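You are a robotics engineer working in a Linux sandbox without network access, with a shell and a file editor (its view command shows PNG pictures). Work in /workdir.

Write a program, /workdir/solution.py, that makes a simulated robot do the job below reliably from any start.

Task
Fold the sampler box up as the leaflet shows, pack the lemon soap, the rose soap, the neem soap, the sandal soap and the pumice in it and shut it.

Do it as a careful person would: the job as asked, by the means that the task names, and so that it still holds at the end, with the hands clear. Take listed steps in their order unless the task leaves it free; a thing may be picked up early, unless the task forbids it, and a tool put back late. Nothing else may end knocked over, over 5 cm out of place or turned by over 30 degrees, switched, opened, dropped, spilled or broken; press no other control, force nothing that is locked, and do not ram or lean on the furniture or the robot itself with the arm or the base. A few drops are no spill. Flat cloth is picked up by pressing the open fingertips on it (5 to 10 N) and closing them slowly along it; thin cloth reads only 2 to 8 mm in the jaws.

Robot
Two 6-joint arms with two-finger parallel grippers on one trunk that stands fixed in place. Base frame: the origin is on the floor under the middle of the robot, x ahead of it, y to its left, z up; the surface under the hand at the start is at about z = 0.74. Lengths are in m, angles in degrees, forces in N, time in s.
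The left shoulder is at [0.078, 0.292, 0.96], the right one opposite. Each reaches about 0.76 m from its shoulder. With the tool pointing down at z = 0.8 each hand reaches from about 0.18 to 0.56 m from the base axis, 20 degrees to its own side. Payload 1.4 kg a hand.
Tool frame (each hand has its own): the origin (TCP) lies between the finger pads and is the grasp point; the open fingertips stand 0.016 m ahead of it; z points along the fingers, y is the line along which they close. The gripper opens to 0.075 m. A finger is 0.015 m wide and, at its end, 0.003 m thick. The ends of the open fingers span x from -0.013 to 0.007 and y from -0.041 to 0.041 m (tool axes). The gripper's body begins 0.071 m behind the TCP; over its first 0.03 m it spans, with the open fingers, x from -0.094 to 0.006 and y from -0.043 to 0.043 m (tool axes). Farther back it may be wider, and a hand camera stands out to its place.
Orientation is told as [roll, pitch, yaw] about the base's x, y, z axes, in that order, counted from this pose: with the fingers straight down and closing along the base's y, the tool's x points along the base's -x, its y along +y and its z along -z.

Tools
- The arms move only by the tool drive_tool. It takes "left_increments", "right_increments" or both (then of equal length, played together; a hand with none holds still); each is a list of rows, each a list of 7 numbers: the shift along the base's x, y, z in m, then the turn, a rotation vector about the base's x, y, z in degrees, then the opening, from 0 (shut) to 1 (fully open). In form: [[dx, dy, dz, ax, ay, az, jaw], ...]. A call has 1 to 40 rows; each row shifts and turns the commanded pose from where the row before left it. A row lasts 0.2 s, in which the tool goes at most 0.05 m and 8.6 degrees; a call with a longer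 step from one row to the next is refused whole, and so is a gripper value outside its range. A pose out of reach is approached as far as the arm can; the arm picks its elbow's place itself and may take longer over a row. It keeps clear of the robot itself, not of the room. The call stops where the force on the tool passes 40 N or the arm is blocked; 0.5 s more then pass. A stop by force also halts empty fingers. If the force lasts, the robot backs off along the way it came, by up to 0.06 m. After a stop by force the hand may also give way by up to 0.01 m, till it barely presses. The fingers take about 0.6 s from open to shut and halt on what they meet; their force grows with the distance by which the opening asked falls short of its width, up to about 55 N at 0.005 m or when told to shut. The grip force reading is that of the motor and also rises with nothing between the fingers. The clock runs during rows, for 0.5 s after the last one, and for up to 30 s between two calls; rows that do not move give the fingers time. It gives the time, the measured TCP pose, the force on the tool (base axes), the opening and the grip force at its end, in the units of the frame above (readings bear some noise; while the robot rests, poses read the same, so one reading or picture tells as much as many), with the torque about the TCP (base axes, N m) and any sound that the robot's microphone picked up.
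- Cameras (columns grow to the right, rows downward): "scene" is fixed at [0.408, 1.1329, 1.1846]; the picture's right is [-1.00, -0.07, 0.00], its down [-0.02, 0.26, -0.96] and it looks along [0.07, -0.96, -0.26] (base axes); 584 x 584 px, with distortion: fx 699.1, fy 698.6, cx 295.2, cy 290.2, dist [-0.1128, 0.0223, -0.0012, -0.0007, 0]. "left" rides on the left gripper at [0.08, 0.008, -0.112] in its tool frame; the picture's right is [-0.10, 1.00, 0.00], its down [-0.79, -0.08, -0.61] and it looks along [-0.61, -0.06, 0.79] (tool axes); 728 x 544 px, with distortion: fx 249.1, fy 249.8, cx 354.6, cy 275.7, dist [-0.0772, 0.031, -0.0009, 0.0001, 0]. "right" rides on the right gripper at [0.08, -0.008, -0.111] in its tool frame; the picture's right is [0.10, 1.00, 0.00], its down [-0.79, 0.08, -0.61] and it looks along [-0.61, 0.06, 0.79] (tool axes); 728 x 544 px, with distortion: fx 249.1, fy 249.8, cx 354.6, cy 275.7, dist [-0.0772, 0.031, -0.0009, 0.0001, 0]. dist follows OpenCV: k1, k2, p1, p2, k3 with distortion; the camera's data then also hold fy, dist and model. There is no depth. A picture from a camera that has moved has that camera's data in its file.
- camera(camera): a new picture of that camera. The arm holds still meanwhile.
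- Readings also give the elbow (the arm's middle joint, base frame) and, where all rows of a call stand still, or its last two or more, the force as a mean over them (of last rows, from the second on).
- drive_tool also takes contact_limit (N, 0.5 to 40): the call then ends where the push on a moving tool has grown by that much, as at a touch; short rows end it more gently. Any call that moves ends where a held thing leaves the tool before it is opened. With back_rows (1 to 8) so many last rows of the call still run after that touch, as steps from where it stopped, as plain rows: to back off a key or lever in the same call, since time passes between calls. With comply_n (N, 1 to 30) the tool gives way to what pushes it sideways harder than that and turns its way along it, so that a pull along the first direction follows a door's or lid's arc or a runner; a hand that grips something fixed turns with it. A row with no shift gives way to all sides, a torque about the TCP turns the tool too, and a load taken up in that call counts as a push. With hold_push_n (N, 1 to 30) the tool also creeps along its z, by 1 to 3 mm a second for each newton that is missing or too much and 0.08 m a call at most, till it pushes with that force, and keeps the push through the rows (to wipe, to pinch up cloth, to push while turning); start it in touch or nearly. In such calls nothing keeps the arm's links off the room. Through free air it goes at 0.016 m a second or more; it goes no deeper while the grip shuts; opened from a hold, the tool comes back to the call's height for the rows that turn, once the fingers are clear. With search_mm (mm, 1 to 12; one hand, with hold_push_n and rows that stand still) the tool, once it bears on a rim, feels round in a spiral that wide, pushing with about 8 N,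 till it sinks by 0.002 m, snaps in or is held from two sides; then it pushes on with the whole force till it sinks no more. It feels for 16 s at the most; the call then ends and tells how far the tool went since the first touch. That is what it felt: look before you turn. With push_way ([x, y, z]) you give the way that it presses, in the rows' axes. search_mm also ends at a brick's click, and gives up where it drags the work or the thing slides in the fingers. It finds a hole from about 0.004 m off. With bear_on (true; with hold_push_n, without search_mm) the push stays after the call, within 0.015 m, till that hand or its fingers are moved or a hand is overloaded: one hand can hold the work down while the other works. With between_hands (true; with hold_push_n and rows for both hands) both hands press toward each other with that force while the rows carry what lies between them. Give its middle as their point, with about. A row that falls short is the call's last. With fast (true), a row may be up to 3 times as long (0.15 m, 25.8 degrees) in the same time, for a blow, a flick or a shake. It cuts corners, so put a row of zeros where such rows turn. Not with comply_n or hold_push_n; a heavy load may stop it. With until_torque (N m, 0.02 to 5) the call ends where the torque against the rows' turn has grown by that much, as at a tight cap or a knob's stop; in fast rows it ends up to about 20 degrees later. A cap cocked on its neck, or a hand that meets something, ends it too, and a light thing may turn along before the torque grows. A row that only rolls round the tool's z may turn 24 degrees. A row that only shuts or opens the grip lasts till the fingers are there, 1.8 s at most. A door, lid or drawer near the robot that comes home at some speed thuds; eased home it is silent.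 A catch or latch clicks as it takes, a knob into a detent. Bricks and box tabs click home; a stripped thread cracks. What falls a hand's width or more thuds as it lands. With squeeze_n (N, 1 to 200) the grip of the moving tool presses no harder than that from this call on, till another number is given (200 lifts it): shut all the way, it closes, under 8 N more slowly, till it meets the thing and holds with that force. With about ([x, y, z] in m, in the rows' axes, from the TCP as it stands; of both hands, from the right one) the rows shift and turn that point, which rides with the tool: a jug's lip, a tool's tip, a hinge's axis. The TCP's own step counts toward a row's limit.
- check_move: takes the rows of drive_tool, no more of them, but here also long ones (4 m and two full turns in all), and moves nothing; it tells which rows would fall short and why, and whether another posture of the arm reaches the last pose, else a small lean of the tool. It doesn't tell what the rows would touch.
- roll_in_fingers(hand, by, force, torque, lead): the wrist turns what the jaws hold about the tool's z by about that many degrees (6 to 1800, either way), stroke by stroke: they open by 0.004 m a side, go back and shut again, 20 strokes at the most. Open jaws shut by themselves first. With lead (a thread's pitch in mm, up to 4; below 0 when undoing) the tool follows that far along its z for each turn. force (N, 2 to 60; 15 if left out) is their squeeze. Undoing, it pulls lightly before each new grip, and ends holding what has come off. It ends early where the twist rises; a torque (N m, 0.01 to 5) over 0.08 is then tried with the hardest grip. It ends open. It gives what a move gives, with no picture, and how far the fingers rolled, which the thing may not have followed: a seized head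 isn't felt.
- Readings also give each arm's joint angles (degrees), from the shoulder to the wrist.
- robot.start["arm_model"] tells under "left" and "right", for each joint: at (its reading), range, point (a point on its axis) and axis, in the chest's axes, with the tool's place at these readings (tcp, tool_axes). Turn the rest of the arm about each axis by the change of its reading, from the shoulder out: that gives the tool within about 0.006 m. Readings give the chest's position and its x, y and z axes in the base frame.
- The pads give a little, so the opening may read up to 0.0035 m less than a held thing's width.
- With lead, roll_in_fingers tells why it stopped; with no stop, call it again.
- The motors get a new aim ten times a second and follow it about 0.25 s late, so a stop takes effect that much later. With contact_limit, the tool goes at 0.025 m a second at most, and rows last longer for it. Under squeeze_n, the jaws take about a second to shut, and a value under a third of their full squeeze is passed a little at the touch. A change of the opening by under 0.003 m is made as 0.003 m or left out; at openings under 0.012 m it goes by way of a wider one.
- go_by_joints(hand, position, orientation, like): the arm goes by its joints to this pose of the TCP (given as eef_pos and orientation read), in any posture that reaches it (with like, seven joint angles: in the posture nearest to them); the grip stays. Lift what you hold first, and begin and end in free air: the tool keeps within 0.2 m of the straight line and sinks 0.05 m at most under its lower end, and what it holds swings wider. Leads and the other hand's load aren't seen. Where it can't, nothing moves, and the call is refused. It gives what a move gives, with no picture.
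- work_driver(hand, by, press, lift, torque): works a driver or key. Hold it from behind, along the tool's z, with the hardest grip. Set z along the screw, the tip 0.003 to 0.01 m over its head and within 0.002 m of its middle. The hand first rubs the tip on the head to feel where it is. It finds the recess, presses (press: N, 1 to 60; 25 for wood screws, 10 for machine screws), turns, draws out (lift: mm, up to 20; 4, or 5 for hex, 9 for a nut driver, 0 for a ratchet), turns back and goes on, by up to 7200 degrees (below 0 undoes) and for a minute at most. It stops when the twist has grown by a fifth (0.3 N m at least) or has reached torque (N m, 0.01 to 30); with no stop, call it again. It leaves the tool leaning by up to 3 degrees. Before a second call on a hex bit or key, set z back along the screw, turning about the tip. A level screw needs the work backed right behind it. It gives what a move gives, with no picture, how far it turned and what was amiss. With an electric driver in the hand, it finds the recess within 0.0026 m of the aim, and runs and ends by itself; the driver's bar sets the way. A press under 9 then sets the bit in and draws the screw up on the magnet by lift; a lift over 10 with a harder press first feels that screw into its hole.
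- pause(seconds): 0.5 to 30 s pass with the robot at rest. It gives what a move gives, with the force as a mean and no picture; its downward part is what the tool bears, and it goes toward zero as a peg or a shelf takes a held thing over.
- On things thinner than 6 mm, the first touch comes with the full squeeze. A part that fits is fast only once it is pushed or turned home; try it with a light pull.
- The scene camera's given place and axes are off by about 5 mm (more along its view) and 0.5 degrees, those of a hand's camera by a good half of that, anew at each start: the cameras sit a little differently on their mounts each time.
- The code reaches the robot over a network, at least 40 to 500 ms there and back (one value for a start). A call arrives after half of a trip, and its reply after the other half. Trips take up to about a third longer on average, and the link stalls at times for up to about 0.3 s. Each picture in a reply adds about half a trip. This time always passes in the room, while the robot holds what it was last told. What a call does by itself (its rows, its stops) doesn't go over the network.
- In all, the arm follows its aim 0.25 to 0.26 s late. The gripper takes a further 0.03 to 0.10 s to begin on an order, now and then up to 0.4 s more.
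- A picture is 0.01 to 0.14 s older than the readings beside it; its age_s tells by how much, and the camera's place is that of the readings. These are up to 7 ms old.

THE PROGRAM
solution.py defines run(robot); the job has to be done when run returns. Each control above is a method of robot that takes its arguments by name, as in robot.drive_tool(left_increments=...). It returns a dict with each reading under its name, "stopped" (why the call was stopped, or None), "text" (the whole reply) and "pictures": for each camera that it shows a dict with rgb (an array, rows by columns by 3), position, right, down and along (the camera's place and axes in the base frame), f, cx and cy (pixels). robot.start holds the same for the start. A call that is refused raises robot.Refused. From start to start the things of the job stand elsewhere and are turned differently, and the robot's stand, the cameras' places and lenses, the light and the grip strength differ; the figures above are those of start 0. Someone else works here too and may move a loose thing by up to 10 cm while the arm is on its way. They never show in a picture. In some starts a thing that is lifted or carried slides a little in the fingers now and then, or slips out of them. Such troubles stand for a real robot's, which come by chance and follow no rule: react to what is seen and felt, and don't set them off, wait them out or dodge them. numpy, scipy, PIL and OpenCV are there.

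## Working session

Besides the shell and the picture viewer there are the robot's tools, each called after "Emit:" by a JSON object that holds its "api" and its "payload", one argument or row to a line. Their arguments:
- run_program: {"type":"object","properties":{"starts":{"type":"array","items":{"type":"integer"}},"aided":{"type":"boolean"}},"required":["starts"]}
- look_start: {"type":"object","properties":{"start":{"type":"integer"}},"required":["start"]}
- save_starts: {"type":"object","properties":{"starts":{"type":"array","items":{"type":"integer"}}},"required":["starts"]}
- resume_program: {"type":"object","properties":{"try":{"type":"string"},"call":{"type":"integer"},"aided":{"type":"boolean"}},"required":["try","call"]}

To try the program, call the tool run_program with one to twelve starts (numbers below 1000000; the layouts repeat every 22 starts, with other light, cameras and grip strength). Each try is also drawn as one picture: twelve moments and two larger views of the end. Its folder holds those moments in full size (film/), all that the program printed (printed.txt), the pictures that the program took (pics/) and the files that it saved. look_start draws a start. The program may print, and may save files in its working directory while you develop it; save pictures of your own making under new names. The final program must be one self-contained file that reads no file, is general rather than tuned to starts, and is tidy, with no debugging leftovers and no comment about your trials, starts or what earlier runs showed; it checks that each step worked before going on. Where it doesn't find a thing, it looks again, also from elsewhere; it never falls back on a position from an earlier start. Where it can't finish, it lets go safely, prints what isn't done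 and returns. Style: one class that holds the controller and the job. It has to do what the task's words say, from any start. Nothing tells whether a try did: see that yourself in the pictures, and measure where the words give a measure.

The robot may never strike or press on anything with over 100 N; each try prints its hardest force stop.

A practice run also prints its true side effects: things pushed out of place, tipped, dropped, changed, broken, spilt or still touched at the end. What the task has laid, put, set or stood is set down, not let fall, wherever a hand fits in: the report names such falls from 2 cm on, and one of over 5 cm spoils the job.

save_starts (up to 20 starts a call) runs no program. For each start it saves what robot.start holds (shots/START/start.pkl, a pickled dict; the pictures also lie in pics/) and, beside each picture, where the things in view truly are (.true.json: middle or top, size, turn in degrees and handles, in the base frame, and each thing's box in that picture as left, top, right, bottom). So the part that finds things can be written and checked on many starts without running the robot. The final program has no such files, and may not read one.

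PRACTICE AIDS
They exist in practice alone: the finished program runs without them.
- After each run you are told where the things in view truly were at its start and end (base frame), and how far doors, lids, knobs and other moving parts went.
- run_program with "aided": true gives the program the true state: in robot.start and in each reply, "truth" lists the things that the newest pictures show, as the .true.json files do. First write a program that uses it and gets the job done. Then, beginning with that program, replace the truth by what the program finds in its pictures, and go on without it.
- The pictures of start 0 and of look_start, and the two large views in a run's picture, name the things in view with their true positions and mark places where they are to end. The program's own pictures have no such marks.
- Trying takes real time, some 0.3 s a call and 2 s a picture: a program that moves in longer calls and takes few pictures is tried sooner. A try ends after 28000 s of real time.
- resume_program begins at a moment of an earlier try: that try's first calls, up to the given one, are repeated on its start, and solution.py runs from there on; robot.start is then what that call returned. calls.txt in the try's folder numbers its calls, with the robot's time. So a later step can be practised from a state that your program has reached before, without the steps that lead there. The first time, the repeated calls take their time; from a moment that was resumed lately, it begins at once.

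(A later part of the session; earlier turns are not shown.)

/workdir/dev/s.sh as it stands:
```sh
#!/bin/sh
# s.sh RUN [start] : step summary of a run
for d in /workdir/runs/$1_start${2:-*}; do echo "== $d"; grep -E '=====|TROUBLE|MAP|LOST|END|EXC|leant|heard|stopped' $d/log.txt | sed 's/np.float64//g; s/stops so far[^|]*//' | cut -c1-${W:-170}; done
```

Emit:
{"api": "run_program", "payload": {
  "starts": [7,10,2,21],
  "aided": true
}}

```text
start 7: the program ran to its end; ended at 118 s after 64 calls; force stops 1, the hardest at 58 N; side effects: none; picture: runs/076_start7/film.png
truly, at the start (base frame, m): sampler box middle [0.395, -0.022, 0.741], turned -103.0 degrees; lemon soap middle [0.366, 0.201, 0.749], turned -100.0 degrees; sampler box inside top [0.397, -0.022, 0.743], turned -103.0 degrees; rose soap middle [0.594, -0.285, 0.749], turned -19.0 degrees; neem soap middle [0.275, 0.199, 0.749], turned -76.0 degrees; sandal soap middle [0.308, -0.264, 0.749], turned -116.0 degrees; pumice middle [0.59, 0.183, 0.749], turned -101.0 degrees; sampler box right front ear middle [0.283, -0.104, 0.741], turned to -0.0 degrees (shut 90.0, open 0.0); sampler box right side middle [0.371, -0.125, 0.741], turned to -0.0 degrees (shut 90.0, open 0.0); sampler box left front ear middle [0.332, 0.102, 0.741], turned to -0.0 degrees (shut 90.0, open 0.0); sampler box front wall middle [0.308, -0.001, 0.741], turned to -0.0 degrees (shut 90.0, open 0.0); sampler box left side middle [0.42, 0.082, 0.741], turned to -0.0 degrees (shut 90.0, open 0.0); sampler box wall top middle [0.281, 0.005, 0.741], turned to -0.0 degrees (shut 90.0, open 0.0); sampler box inner wall middle [0.254, 0.012, 0.741], turned to 0.0 degrees (shut 90.0, open 0.0); sampler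 box right back ear middle [0.457, -0.145, 0.741], turned to 0.0 degrees (shut 90.0, open 0.0); sampler box back wall middle [0.482, -0.042, 0.741], turned to -0.0 degrees (shut 90.0, open 0.0)
truly, at the end (base frame, m): sampler box middle [0.362, -0.072, 0.742], turned -97.0 degrees; lemon soap middle [0.366, 0.201, 0.749], turned -100.0 degrees; sampler box inside top [0.364, -0.072, 0.743], turned -97.0 degrees; rose soap middle [0.594, -0.285, 0.749], turned -19.0 degrees; neem soap middle [0.275, 0.199, 0.749], turned -76.0 degrees; sandal soap middle [0.308, -0.264, 0.749], turned -116.0 degrees; pumice middle [0.59, 0.183, 0.749], turned -101.0 degrees; red tray middle [0.352, -0.53, 0.754], turned -90.0 degrees; sampler box left front ear middle [0.284, 0.043, 0.742], turned to 1.0 degrees (shut 90.0, open 0.0); sampler box right front ear middle [0.26, -0.167, 0.742], turned to 1.2 degrees (shut 90.0, open 0.0); sampler box right side middle [0.35, -0.178, 0.742], turned to 0.0 degrees (shut 90.0, open 0.0); sampler box left side middle [0.374, 0.033, 0.742], turned to 0.0 degrees (shut 90.0, open 0.0); sampler box right back ear middle [0.438, -0.188, 0.742], turned to 0.1 degrees (shut 90.0, open 0.0); bristle head middle [0.515, -0.475, 0.758], turned -90.0 degrees; sampler box left back ear middle [0.462, 0.023, 0.742], turned to 0.1 degrees (shut 90.0, open 0.0); sampler box wall top middle [0.246, -0.059, 0.742], turned to 1.0 degrees (shut 90.0, open 0.0)
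truly, parts that move: sampler box right front ear turns from 90 (shut) to 0 (open) degrees: -0 at the start, -0 to 1.3 on the way, 1.2 at the end; sampler box right side turns from 90 (shut) to 0 (open) degrees: -0 at the start, -0 to -0 on the way, 0 at the end; sampler box left front ear turns from 90 (shut) to 0 (open) degrees: -0 at the start, -0 to 1.1 on the way, 1 at the end; sampler box front wall turns from 90 (shut) to 0 (open) degrees: -0 at the start, -0.1 to -0 on the way, 0 at the end; sampler box left side turns from 90 (shut) to 0 (open) degrees: -0 at the start, -0 to -0 on the way, 0 at the end; sampler box wall top turns from 90 (shut) to 0 (open) degrees: -0 at the start, -0 to 1 on the way, 1 at the end; sampler box inner wall turns from 90 (shut) to 0 (open) degrees: 0 at the start, 0 to 0 on the way, -0 at the end; sampler box right back ear turns from 90 (shut) to 0 (open) degrees: 0 at the start, 0 to 0.1 on the way, 0.1 at the end
Trouble while trying to fold the left side up: the finger slid off the edge
Trouble while trying to fold the left side up: stopped in row 3 (right hand): the force on the tool passed its limit at 58 N (the readings are from after the stop); the commanded pose is now the measured one
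Not done: I could not fold the left side up, nor what comes after that.

start 10: the program ran to its end; ended at 168 s after 97 calls; force stops 1, the hardest at 40 N; side effects: none; picture: runs/076_start10/film.png
truly, at the start (base frame, m): sampler box middle [0.379, 0.016, 0.741], turned -103.0 degrees; lemon soap middle [0.287, 0.25, 0.749], turned 61.0 degrees; sampler box inside top [0.381, 0.015, 0.743], turned -103.0 degrees; rose soap middle [0.273, -0.173, 0.749], turned -158.0 degrees; neem soap middle [0.361, 0.209, 0.749], turned -17.0 degrees; sandal soap middle [0.453, -0.177, 0.749], turned 165.0 degrees; pumice middle [0.465, 0.211, 0.749], turned -132.0 degrees; sampler box right side middle [0.356, -0.088, 0.741], turned to -0.0 degrees (shut 90.0, open 0.0); sampler box right front ear middle [0.268, -0.068, 0.741], turned to -0.0 degrees (shut 90.0, open 0.0); sampler box left front ear middle [0.314, 0.139, 0.741], turned to -0.0 degrees (shut 90.0, open 0.0); sampler box left side middle [0.402, 0.119, 0.741], turned to -0.0 degrees (shut 90.0, open 0.0); sampler box right back ear middle [0.442, -0.107, 0.741], turned to 0.0 degrees (shut 90.0, open 0.0); sampler box front wall middle [0.292, 0.035, 0.741], turned to -0.0 degrees (shut 90.0, open 0.0); sampler box wall top middle [0.265, 0.041, 0.741], turned to -0.0 degrees (shut 90.0, open 0.0); sampler box inner wall middle [0.238, 0.047, 0.741], turned to -0.0 degrees (shut 90.0, open 0.0); sampler box back wall middle [0.466, -0.004, 0.741], turned to -0.0 degrees (shut 90.0, open 0.0)
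truly, at the end (base frame, m): sampler box middle [0.368, 0.017, 0.742], turned -96.0 degrees; lemon soap middle [0.287, 0.25, 0.749], turned 61.0 degrees; sampler box inside top [0.369, 0.017, 0.743], turned -96.0 degrees; rose soap middle [0.273, -0.173, 0.749], turned -158.0 degrees; neem soap middle [0.361, 0.209, 0.749], turned -17.0 degrees; sandal soap middle [0.453, -0.177, 0.749], turned 165.0 degrees; pumice middle [0.465, 0.211, 0.749], turned -132.0 degrees; red tray middle [0.352, -0.43, 0.754], turned -90.0 degrees; sampler box left front ear middle [0.288, 0.131, 0.742], turned to 1.0 degrees (shut 90.0, open 0.0); sampler box right front ear middle [0.267, -0.08, 0.742], turned to 1.3 degrees (shut 90.0, open 0.0); sampler box right side middle [0.357, -0.089, 0.742], turned to 0.0 degrees (shut 90.0, open 0.0); sampler box left side middle [0.378, 0.123, 0.742], turned to 0.0 degrees (shut 90.0, open 0.0); sampler box right back ear middle [0.446, -0.097, 0.742], turned to 0.0 degrees (shut 90.0, open 0.0); bristle head middle [0.515, -0.375, 0.758], turned -90.0 degrees; sampler box left back ear middle [0.466, 0.114, 0.742], turned to 0.0 degrees (shut 90.0, open 0.0); sampler box wall top middle [0.251, 0.028, 0.742], turned to 0.6 degrees (shut 90.0, open 0.0)
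truly, parts that move: sampler box right side turns from 90 (shut) to 0 (open) degrees: -0 at the start, -0 to -0 on the way, 0 at the end; sampler box right front ear turns from 90 (shut) to 0 (open) degrees: -0 at the start, -0 to 1.3 on the way, 1.3 at the end; sampler box left front ear turns from 90 (shut) to 0 (open) degrees: -0 at the start, -0 to 1 on the way, 1 at the end; sampler box left side turns from 90 (shut) to 0 (open) degrees: -0 at the start, -0 to -0 on the way, 0 at the end; sampler box right back ear turns from 90 (shut) to 0 (open) degrees: 0 at the start, 0 to 0 on the way, 0 at the end; sampler box front wall turns from 90 (shut) to 0 (open) degrees: -0 at the start, -0 to -0 on the way, 0 at the end; sampler box wall top turns from 90 (shut) to 0 (open) degrees: -0 at the start, -0 to 0.6 on the way, 0.6 at the end; sampler box inner wall turns from 90 (shut) to 0 (open) degrees: -0 at the start, -0 to -0 on the way, -0 at the end
Trouble while trying to fold the left side up: the finger slid off the edge
Trouble while trying to fold the left side up: stopped in row 4 (right hand): the force on the tool passed its limit at 40 N (the readings are from after the stop); the commanded pose is now the measured one
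Not done: I could not fold the left side up, nor what comes after that.

start 2: the program ran to its end; ended at 283 s after 165 calls; force stops 0; side effects: none; picture: runs/076_start2/film.png
truly, at the start (base frame, m): sampler box middle [0.464, -0.068, 0.741], turned 84.0 degrees; lemon soap middle [0.292, 0.175, 0.749], turned -82.0 degrees; sampler box inside top [0.462, -0.067, 0.743], turned 84.0 degrees; rose soap middle [0.388, -0.307, 0.749], turned 58.0 degrees; neem soap middle [0.218, 0.152, 0.749], turned 132.0 degrees; sandal soap middle [0.287, -0.242, 0.749], turned -108.0 degrees; pumice middle [0.385, 0.175, 0.749], turned 57.0 degrees; sampler box right lid wing middle [0.299, 0.047, 0.741], turned to 0.0 degrees (shut 90.0, open 0.0); sampler box right back ear middle [0.388, 0.048, 0.741], turned to 0.0 degrees (shut 90.0, open 0.0); sampler box lid middle [0.292, -0.048, 0.741], turned to -0.0 degrees (shut 90.0, open 0.0); sampler box back wall middle [0.375, -0.058, 0.741], turned to -0.0 degrees (shut 90.0, open 0.0); sampler box left lid wing middle [0.278, -0.143, 0.741], turned to 0.0 degrees (shut 90.0, open 0.0); sampler box right side middle [0.476, 0.038, 0.741], turned to -0.0 degrees (shut 90.0, open 0.0); sampler box lid flap middle [0.213, -0.04, 0.741], turned to 0.0 degrees (shut 90.0, open 0.0); sampler box left back ear middle [0.364, -0.163, 0.741], turned to 0.0 degrees (shut 90.0, open 0.0); sampler box left side middle [0.452, -0.173, 0.741], turned to -0.0 degrees (shut 90.0, open 0.0)
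truly, at the end (base frame, m): sampler box middle [0.364, -0.079, 0.742], turned -84.0 degrees; lemon soap middle [0.292, 0.175, 0.749], turned -82.0 degrees; sampler box inside top [0.366, -0.079, 0.743], turned -84.0 degrees; rose soap middle [0.401, -0.348, 0.749], turned 0.0 degrees; neem soap middle [0.218, 0.152, 0.749], turned 132.0 degrees; sandal soap middle [0.281, -0.323, 0.749], turned -90.0 degrees; pumice middle [0.383, 0.209, 0.749], turned 0.0 degrees; red tray middle [0.302, -0.53, 0.754], turned -90.0 degrees; sampler box right front ear middle [0.285, -0.193, 0.742], turned to 1.1 degrees (shut 90.0, open 0.0); bristle head middle [0.465, -0.475, 0.758], turned -90.0 degrees; sampler box left front ear middle [0.264, 0.018, 0.742], turned to 1.2 degrees (shut 90.0, open 0.0); sampler box left side middle [0.354, 0.027, 0.742], turned to 0.0 degrees (shut 90.0, open 0.0); sampler box right side middle [0.375, -0.184, 0.742], turned to 0.0 degrees (shut 90.0, open 0.0); sampler box left back ear middle [0.442, 0.036, 0.742], turned to 0.0 degrees (shut 90.0, open 0.0); drain grid middle [0.535, -0.395, 0.748], turned -90.0 degrees; drip dish middle [0.475, -0.58, 0.756], turned -90.0 degrees
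truly, parts that move: sampler box right lid wing turns from 90 (shut) to 0 (open) degrees: 0 at the start, 0 to 0.1 on the way, 0.1 at the end; sampler box right back ear turns from 90 (shut) to 0 (open) degrees: 0 at the start, 0 to 0.1 on the way, 0.1 at the end; sampler box lid turns from 90 (shut) to 0 (open) degrees: -0 at the start, -0 to -0 on the way, 0 at the end; sampler box back wall turns from 90 (shut) to 0 (open) degrees: -0 at the start, -0.2 to -0 on the way, -0.2 at the end; sampler box left lid wing turns from 90 (shut) to 0 (open) degrees: 0 at the start, 0 to 0.1 on the way, 0.1 at the end; sampler box right side turns from 90 (shut) to 0 (open) degrees: -0 at the start, -0 to -0 on the way, 0 at the end; sampler box lid flap turns from 90 (shut) to 0 (open) degrees: 0 at the start, 0 to 0 on the way, 0 at the end; sampler box left back ear turns from 90 (shut) to 0 (open) degrees: 0 at the start, 0 to 0.1 on the way, 0 at the end
Trouble while trying to fold the left side up: the box does not slide to its place
Trouble while trying to fold the left side up: the finger slid off the edge
Not done: I could not fold the left side up, nor what comes after that.

start 21: the program ran to its end; ended at 298 s after 147 calls; force stops 0; side effects: none; picture: runs/076_start21/film.png
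truly, at the start (base frame, m): sampler box middle [0.466, -0.124, 0.741], turned -121.0 degrees; lemon soap middle [0.419, 0.082, 0.749], turned 40.0 degrees; sampler box inside top [0.467, -0.125, 0.743], turned -121.0 degrees; rose soap middle [0.522, -0.41, 0.749], turned 44.0 degrees; neem soap middle [0.542, 0.071, 0.749], turned 70.0 degrees; sandal soap middle [0.424, -0.34, 0.749], turned -32.0 degrees; pumice middle [0.62, 0.054, 0.749], turned 37.0 degrees; sampler box right side middle [0.411, -0.215, 0.741], turned to -0.0 degrees (shut 90.0, open 0.0); sampler box right front ear middle [0.334, -0.168, 0.741], turned to -0.0 degrees (shut 90.0, open 0.0); sampler box inner wall middle [0.342, -0.049, 0.741], turned to -0.0 degrees (shut 90.0, open 0.0); sampler box right back ear middle [0.487, -0.261, 0.741], turned to 0.0 degrees (shut 90.0, open 0.0); sampler box left front ear middle [0.443, 0.014, 0.741], turned to -0.0 degrees (shut 90.0, open 0.0); sampler box wall top middle [0.366, -0.063, 0.741], turned to -0.0 degrees (shut 90.0, open 0.0); sampler box front wall middle [0.389, -0.078, 0.741], turned to -0.0 degrees (shut 90.0, open 0.0); sampler box back wall middle [0.542, -0.17, 0.741], turned to -0.0 degrees (shut 90.0, open 0.0); sampler box right lid wing middle [0.567, -0.297, 0.741], turned to 0.0 degrees (shut 90.0, open 0.0)
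truly, at the end (base frame, m): sampler box middle [0.392, -0.035, 0.742], turned -97.0 degrees; lemon soap middle [0.41, 0.132, 0.749], turned -2.0 degrees; sampler box inside top [0.394, -0.035, 0.743], turned -97.0 degrees; rose soap middle [0.522, -0.41, 0.749], turned 44.0 degrees; neem soap middle [0.5, 0.161, 0.749], turned 90.0 degrees; sandal soap middle [0.424, -0.34, 0.749], turned -32.0 degrees; pumice middle [0.353, 0.151, 0.749], turned 58.0 degrees; sampler box left front ear middle [0.316, 0.081, 0.742], turned to 0.5 degrees (shut 90.0, open 0.0); sampler box right front ear middle [0.289, -0.129, 0.742], turned to 0.8 degrees (shut 90.0, open 0.0); sampler box right side middle [0.379, -0.14, 0.742], turned to 0.7 degrees (shut 90.0, open 0.0); sampler box left side middle [0.406, 0.07, 0.742], turned to 0.4 degrees (shut 90.0, open 0.0); sampler box right back ear middle [0.467, -0.151, 0.742], turned to 0.2 degrees (shut 90.0, open 0.0); sampler box inner wall middle [0.249, -0.017, 0.741], turned to -0.0 degrees (shut 90.0, open 0.0); sampler box wall top middle [0.276, -0.02, 0.741], turned to -0.1 degrees (shut 90.0, open 0.0); sampler box front wall middle [0.304, -0.024, 0.741], turned to -0.0 degrees (shut 90.0, open 0.0); sampler box left back ear middle [0.494, 0.059, 0.742], turned to -0.1 degrees (shut 90.0, open 0.0)
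truly, parts that move: sampler box right side turns from 90 (shut) to 0 (open) degrees: -0 at the start, -0 to 5.3 on the way, 0.7 at the end; sampler box right front ear turns from 90 (shut) to 0 (open) degrees: -0 at the start, -0 to 0.8 on the way, 0.8 at the end; sampler box inner wall turns from 90 (shut) to 0 (open) degrees: -0 at the start, -0 to -0 on the way, -0 at the end; sampler box right back ear turns from 90 (shut) to 0 (open) degrees: 0 at the start, 0 to 0.2 on the way, 0.2 at the end; sampler box left front ear turns from 90 (shut) to 0 (open) degrees: -0 at the start, -0 to 0.7 on the way, 0.5 at the end; sampler box wall top turns from 90 (shut) to 0 (open) degrees: -0 at the start, -0.1 to -0 on the way, -0.1 at the end; sampler box front wall turns from 90 (shut) to 0 (open) degrees: -0 at the start, -0.2 to 1.6 on the way, -0 at the end; sampler box back wall turns from 90 (shut) to 0 (open) degrees: -0 at the start, -0.2 to -0 on the way, -0.1 at the end
Not done: I could not fold the left side up, nor what comes after that.
```

```bash
cd /workdir; dev/s.sh 076
```

```text
== /workdir/runs/076_start10
#0 t0 ===== find the box [379,16,-13 e+21,-16,+13.0]
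#27 t33 MAP near 208 left 354 y 25.0 [358, 398, 378] [] 5
#27 t33 ===== fold the left side up [379,16,-13 e-4,+3,+0.6]
#77 t130 TROUBLE RuntimeError('the finger slid off the edge')
#88 t151 ===== fold the left side up [364,16,-6 e-4,+1,+0.2] sl0 bl0
#92 t158 hold_down:6<raise_side:16 r@-105,-63,6 w0.0 F-0,-0,1 [365,16,-6] !| stopped in row 4 (right hand): the force on the tool passed its limit at 40 N (the readings a
#92 t158 TROUBLE RuntimeError('stopped in row 4 (right hand): the force on the tool passed its limit at 40 N (the readings are from after the stop); the commanded pose is
#97 t168 END [368,17,-6 e-5,+0,+0.7]
== /workdir/runs/076_start2
#0 t0 ===== find the box [464,-68,174 e-64,+68,-174.0]
#27 t31 MAP near 163 left 254 y -75.0 [358, 378, 368] ['rose soap', 'sandal soap', 'pumice'] 5
#27 t31 ===== make room [464,-68,174 e-1,+4,-0.3]
#38 t48 ===== make room [464,-68,174 e-2,+3,-0.3]
#49 t64 ===== make room [464,-68,174 e-2,+4,-0.3]
#61 t83 ===== fold the left side up [464,-68,174 e-2,+4,-0.3]
#130 t210 TROUBLE RuntimeError('the box does not slide to its place')
#135 t222 ===== fold the left side up [363,-77,6 e-1,+3,+0.3]
#156 t266 TROUBLE RuntimeError('the finger slid off the edge')
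#165 t283 END [364,-79,6 e-1,+2,-0.2] fl1
== /workdir/runs/076_start21
#0 t0 ===== find the box [466,-124,-31 e-66,+124,+31.0]
#27 t36 MAP near 316 left 197 y -35.0 [385, (418.25319680200175), (392.25319680200175)] ['lemon soap', 'neem soap', 'pumice'] 5
#27 t36 ===== make room [466,-124,-31 e+3,-2,+0.0]
#39 t60 ===== make room [466,-124,-31 e+3,-2,+0.0]
#50 t76 ===== make room [466,-124,-31 e+3,-2,+0.0]
#61 t95 ===== fold the left side up [466,-124,-31 e+3,-2,+0.0]
#102 t193 ===== fold the left side up [395,-35,-7 e+3,-0,-0.1] fl1(4)
#147 t298 END [392,-35,-7 e+3,-1,-0.3] bl-0
== /workdir/runs/076_start7
#0 t0 ===== find the box [395,-22,-13 e+5,+22,+13.0]
#27 t36 MAP near 216 left 259 y -65.0 [358, 398, 378] [] 5
#27 t36 ===== fold the left side up [395,-22,-13 e+4,+7,+0.3]
#47 t85 TROUBLE RuntimeError('the finger slid off the edge')
#55 t100 ===== fold the left side up [360,-73,-7 e+5,+7,+1.2]
#60 t110 hold_down:12<raise_side:16 r@-103,-52,4 w0.6 F-0,-3,14 [361,-73,-7] !| stopped in row 3 (right hand): the force on the tool passed its limit at 58 N (the reading
#60 t110 TROUBLE RuntimeError('stopped in row 3 (right hand): the force on the tool passed its limit at 58 N (the readings are from after the stop); the commanded pose is
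#64 t118 END [362,-72,-7 e+5,+6,+1.0]
```

```bash
cd /workdir && wc -l prog/*.py dev/*.py
```

```text
   318 prog/a_geo.py
   233 prog/b_see.py
   139 prog/c_find.py
   380 prog/d_ctl.py
   291 prog/e_table.py
   202 prog/f_tray.py
   195 prog/g_lid.py
    72 prog/h_job.py
    68 dev/base.py
    25 dev/box.py
    87 dev/cal.py
    19 dev/calfit.py
    40 dev/calmodel.py
    78 dev/dry.py
    20 dev/e1.py
     8 dev/e10.py
    15 dev/e11.py
     7 dev/e12.py
    20 dev/e13.py
     8 dev/e14.py
    11 dev/e15.py
     9 dev/e16.py
     3 dev/e17.py
     9 dev/e18.py
     8 dev/e19.py
    11 dev/e2.py
     5 dev/e20.py
     8 dev/e21.py
    13 dev/e22.py
     4 dev/e23.py
     3 dev/e24.py
     4 dev/e25.py
    18 dev/e26.py
     7 dev/e27.py
    13 dev/e28.py
     4 dev/e29.py
    26 dev/e3.py
    17 dev/e30.py
     3 dev/e31.py
     8 dev/e32.py
    11 dev/e33.py
    11 dev/e34.py
     2 dev/e35.py
    14 dev/e4.py
    20 dev/e5.py
    22 dev/e6.py
    20 dev/e7.py
     9 dev/e8.py
    23 dev/e9.py
     7 dev/env.py
    42 dev/flat.py
     8 dev/gaps.py
    36 dev/geo.py
    79 dev/harness.py
    36 dev/kin.py
   176 dev/lid.py
    35 dev/off.py
   206 dev/ops.py
    17 dev/plan.py
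    15 dev/sheet.py
    17 dev/smoke.py
    19 dev/stiff.py
     3 dev/sub.py
    16 dev/tips.py
     3 dev/x1.py
     3 dev/x2.py
    28 dev/x3.py
  3287 total
```

```bash
cd /workdir && cat prog/f_tray.py
```

```text
    # ------------------------------------------------------------ the tray

    def hold_down(self, s, u):
        """Presses the card to the table with a shut hand. Gives its goal as a function of the side force to bear."""
        u = max(u, self.near_edge + 12 - self.origin[0])
        way = Way(vec(u, s * (45 if u < -75 else 60 if u > 0 else 75), 2), sideways(s, 30), 0, vec(4, 0, 16))
        self.park(-s)
        self.approach(s, shifted(way, z=80))
        self.move({s: [shifted(way, z=18), shifted(way, z=1)]})
        spot = self.aim(s, way)

        def brace(force=0, down=20):
            return self.pushing(s, spot, (0, force, -down), way.point)

        self.move({s: [brace(-2 * s)]}, step=6)
        self.doubt(1.5, 1)
        return brace

    def unhold(self, s, brace):
        goal = brace(down=0)
        self.move({s: [goal]}, step=10)
        self.move({s: [goal._replace(p=goal.p - 95 * goal.R[:, 2])]})
        self.doubt(4, 3)

    def raise_side(self, s):
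        """Pries a side wall up by its edge, folds it far over and lets it spring back to upright."""
        def at(v, z, lean=0, inward=0, up=0):
            return Way(vec(0, s * v, z), upright(s * lean), 0, vec(-2, -s * 2.5, 16), (0, -s * inward, up))

        def edge(a, lean, inward=0, up=0, below=0, r=49):
            c, n = cs(a)
            return at(81.5 + r * c + 1.5 * n, 1.5 + r * n - 1.5 * c - below, lean, inward, up)

        def face(a, force=0):
            return edge(a, 20, force * cs(a)[1], force * cs(a)[0], r=38)

        def by_pad(way):
            return way._replace(axes=upright(s * 8), jaw=75, point=vec(-2, s * 37.5, 16))

        self.place_blank()
        brace, start = self.hold_down(-s, -95), self.angle('side', s)
        self.approach(s, by_pad(at(140, 35)) if start < 6 else at(142, 35 + 49 * cs(start)[1]))
        self.expect(('side', s), 90, 32)
        for end in SIDES:
            self.expect(('ear', s, end), -15, 14)
        if start < 6:
            self.move({s: [by_pad(at(136, 20)), by_pad(at(136, 5))]})
            self.move({s: [by_pad(at(*row)) for row in ((134, -1), (130.5, -1, 0, 3, -2), (130.5, -1, 0, 8, -2))],
                       -s: [brace(), brace(), brace(6 * s)]}, step=3)
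            self.move({s: [by_pad(edge(a, 0, 7, 2 - a / 12)) for a in (8, 16, 24, 32)]}, step=3)
            slipped = s * self.tip(s, vec(-2, s * 37.5, 16))[1] < 114
            self.move({s: [by_pad(at(*row)) for row in ((130, 20), (138, 12), (140, 45))] + [at(140, 45, 10)],
                       -s: [brace()]}, step=12)
            if slipped:
                raise RuntimeError('the finger slid off the edge')
        self.move({s: [at(138, 1.5 + 30 * cs(max(0, start - 8))[1], 10)]}, step=10)
        if start < 40:
            lift = [edge(7, 10, 3, 0, 5)] + [edge(a, 10, 8, 1, 5) for a in (10, 20, 30, 40)]
            self.move({s: lift[max(0, int(start / 10) - 1):], -s: [brace(), brace(6 * s)]}, step=4)
        over = [(50, 10, 6, 0, 5), (60, 10, 5, 0, 6), (75, 10, 4, 0, 8), (85, 15, 4, 0, 11)]
        over = [edge(*row) for row in over if row[0] > start - 12] + [face(a, 4) for a in (100, 112, 124, 136)]
        self.move({s: over, -s: [brace(3 * s)]}, step=6)
        self.move({s: [face(a, 8) for a in (144, 152, 161)]}, step=3)
        self.pause(8)
        self.move({s: [face(a) for a in (140, 120, 100, 80, 60)] + [at(115, 75, 10)], -s: [brace()]}, step=15)
        self.unhold(-s, brace)
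        self.inspect(s)

    def fold_ear(self, s, end):
        """Sweeps an ear round with one finger, then folds it far over between the fingers and lets it spring back."""
        def sweep(a, jaw, z, r, lean=0, twist=0, force=1.5):
            c, n = cs(a)
            along, outward = vec(end * c, -s * n, 0), vec(end * n, s * c, 0)
            R = upright(s * lean, 0, s * twist * (end < 0))
            finger = finger_points(jaw, [-s]) @ R.T
            height = z - finger[0, 2]
            touch = foremost(finger[finger[:, 2] + height < 50], -outward)
            place = vec(end * 61, s * 81.5, 0) + r * along + 1.5 * outward - touch
            return Way(vec(*place[:2], height), R, jaw, TIP, -force * outward)

        def fork(deep, jaw, force=0):
            return Way(vec(end * (front - deep), s * (82 - jaw / 2), 33), upright(), jaw, TIP, (-end * force, 0, 0))

        front = 78 if end < 0 else 66
        self.place_blank()
        brace, start = self.hold_down(-s, 140 if end < 0 else -95), self.angle('ear', s, end)
        rows = [(a, 0, 14, 45, 25, 50, f) for a, f in ((-60, 0), (-45, 0.3), (-30, 0.5), (-15, 0.7), (0, 1), (15, 1.5),
                                                       (30, 1.5))]
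        rows += [(45, 0, 20, 42, 20, 50), (60, 20, 30, 40, 10, 35), (75, 52, 33, 40, 0, 15, 2),
                 (90, 58, 33, 40, 0, 0, 2.5), (105, 56, 33, 40, 0, 0, 2.5), (118, 48, 33, 40, 0, 0, 2.5)]
        path = [sweep(*row) for row in rows[max(0, sum(row[0] < min(start, 95) - 14 for row in rows) - 1):]]
        self.approach(s, shifted(path[0], 0, s * 10, 72 - path[0].place[2]))
        self.expect(('ear', s, end), 90, 45)
        self.expect(('side', s), 90, 5)
        self.move({s: [shifted(path[0])]})
        self.move({s: path}, step=7)
        self.move({s: [fork(26, 33.6, 3), fork(30, 28.7, 3)]}, step=5)
        deep = front - end * self.tip(s, TIP)[0]
        self.move({s: [fork(30, 4 + 0.53 * np.clip(deep, 20, 42), 3)]}, step=5)
        self.pause(6)
        self.move({s: [fork(28, 28), fork(20, 38), fork(14, 50)]}, step=12)
        self.rise(s, 45)
        self.unhold(-s, brace)
        self.inspect(s)

    def grip_side(self, s, stage, u, pitch):
        """Takes the box by a side wall to its place for a stage. Gives the hand's goal for tipping it forward."""
        way = Way(vec(u, s * 81.5, 23), upright(0, pitch), 34)
        self.park(-s)
        self.approach(s, shifted(way, z=62))
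        self.move({s: [way]})
        self.pinch(s, way)
        self.state[:2], self.state[5] = (self.stage_x(stage, self.work_y), self.work_y), 0
        self.doubt(2, 1)
        self.reframe()
        self.move({s: [way._replace(jaw=0)]}, step=12, swing=4)
        spot, edge = self.aim(s, way), self.origin + self.axes @ FRONT_EDGE

        def tipping(a, force=(0, 0, 0)):
            R = turn(-a * self.axes[:, 1])
            return self.pushing(s, Goal(edge + R @ (spot.p - edge), R @ spot.R, 0), force)

        return tipping

    def pinch(self, s, way):
        self.move({s: [way._replace(jaw=0)]}, squeeze_n=200)
        if not 1.2 < self.width(s) < 6:
            raise RuntimeError('the fingers missed the card')

    def unpinch(self, s, jaw=32):
        """Opens the fingers where they are and draws them back."""
        goal = Goal(*self.read_pose(s), jaw)
        self.move({s: [goal, goal, goal._replace(p=goal.p - 55 * goal.R[:, 2])]}, squeeze_n=200)

    def crease_front(self):
        """Tips the tray over the front crease, so that the front wall comes back with it and stands off the table."""
        s = -self.far
        tipping = self.grip_side(s, 'front', 0, 17)
        self.expect('front', 24, 12)
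        self.move({s: [tipping(a, (0, 0, -5)) for a in range(5, 46, 5)]}, step=8)
        self.pause(4)
        self.move({s: [tipping(a, (0, 0, -3)) for a in range(40, -1, -5)] + [tipping(0, (0, 0, -10))]}, step=8)
        self.unpinch(s)
        self.doubt(8, 3, 1.5)
        self.inspect(-s)

    def lock_front(self):
        """Raises the front wall, rolls its top and the inner wall over the ears and presses the tabs home."""
        s = self.far

        def outside(a, b, c, r):
            ways = [vec(-cs(t)[0], 0, cs(t)[1]) for t in (a, a + b, a + b + c, a + b + c - 90)]
            return vec(-64.5, s * 42, 1.5) + vec(49.1, 6.6, r, 1.5) @ ways, -ways[3]

        def finger(place, jaw=0, push=None, pitch=0):
            return Way(place, sideways(s, 23, pitch), jaw, vec(3, s * jaw / 2, 16), push)

        def lifting(a, force=2.5):
            place, inward = outside(a, 0, 0, 45.8)
            place = np.maximum(place - (4.7, 0, 13), (-999, -999, 2))
            return finger(place, 0, force * inward, -np.clip((a - 30) / 2, 0, 10))

        def rolling(b, c, jaw=None, pitch=0, force=4):
            place, inward = outside(90, b, c, 33)
            jaw = place[0] + 68 if jaw is None else jaw
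            return finger(place - 2.5 * EX * (b + c < 85), jaw, force * inward, pitch)

        def jaws(u, z, jaw, down=0):
            return Way(vec(u, s * 42, z), sideways(s, 23), jaw, vec(3, 0, 16), (0, 0, -down))

        tipping = self.grip_side(-s, 'front', 15, 12)
        self.move({-s: [tipping(0, (0, 0, -15))]}, step=8)
        self.doubt(2, 1)
        start = min(self.angle('front'), 55)
        self.approach(s, shifted(lifting(start - 8), -8, 0, 110 - lifting(start - 8).place[2]))
        for fold, angle in (('front', 90), ('top', 80), ('inner', 99)):
            self.expect(fold, angle, 25)
        self.move({s: [lifting(start - 8, 0)]})
        self.move({s: [lifting(a) for a in (*np.linspace(start, 60, 4), 70, 80)] + [rolling(0, 0, 0, -20, 3)]}, step=6)
        self.move({s: [rolling(15, 5, 0, -20), rolling(30, 10, 0, -20), rolling(45, 15, 10, -15),
                       rolling(55, 20, 25, -5), rolling(65, 25, 32)]}, step=5)
        self.move({s: [finger(vec(-26, s * 42, 52), 32, (0, 0, -15)), finger(vec(-26, s * 42, 55), 42, (0, 0, -4), 5),
                       rolling(80, 30, force=5), rolling(85, 40, force=5), rolling(85, 55, force=0),
                       jaws(-54, 20, 31), jaws(-54, 11, 31)]}, step=4)
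        self.clicks = 0
        for squeeze in (15, 30, 200):
            self.move({s: [jaws(-58, 11, 0)]}, squeeze_n=squeeze)
        self.move({s: [jaws(-60, 10, 0, 15)]}, step=2)
        for squeeze, z in ((20, 10), (12, 9), (8, 8), (5, 7)):
            self.move({s: [jaws(-60, z, 0, 15)]}, squeeze_n=squeeze)
            if self.clicks >= 2:
                break
        self.move({s: [jaws(-60, 9, 0), jaws(-60, 9, 30), jaws(-60, 90, 30)]}, squeeze_n=200)
        self.unpinch(-s)
        self.doubt(5, 2)
        self.locked = self.clicks >= 2
        if self.locked:
            for fold, angle in zip(FOLDS, (0, 90, 81, 99, None, None, None, 90, 90, 90, None, 90, 90, 90, None)):
                if angle:
                    self.expect(fold, angle, 1.5)
        self.inspect(s)
```

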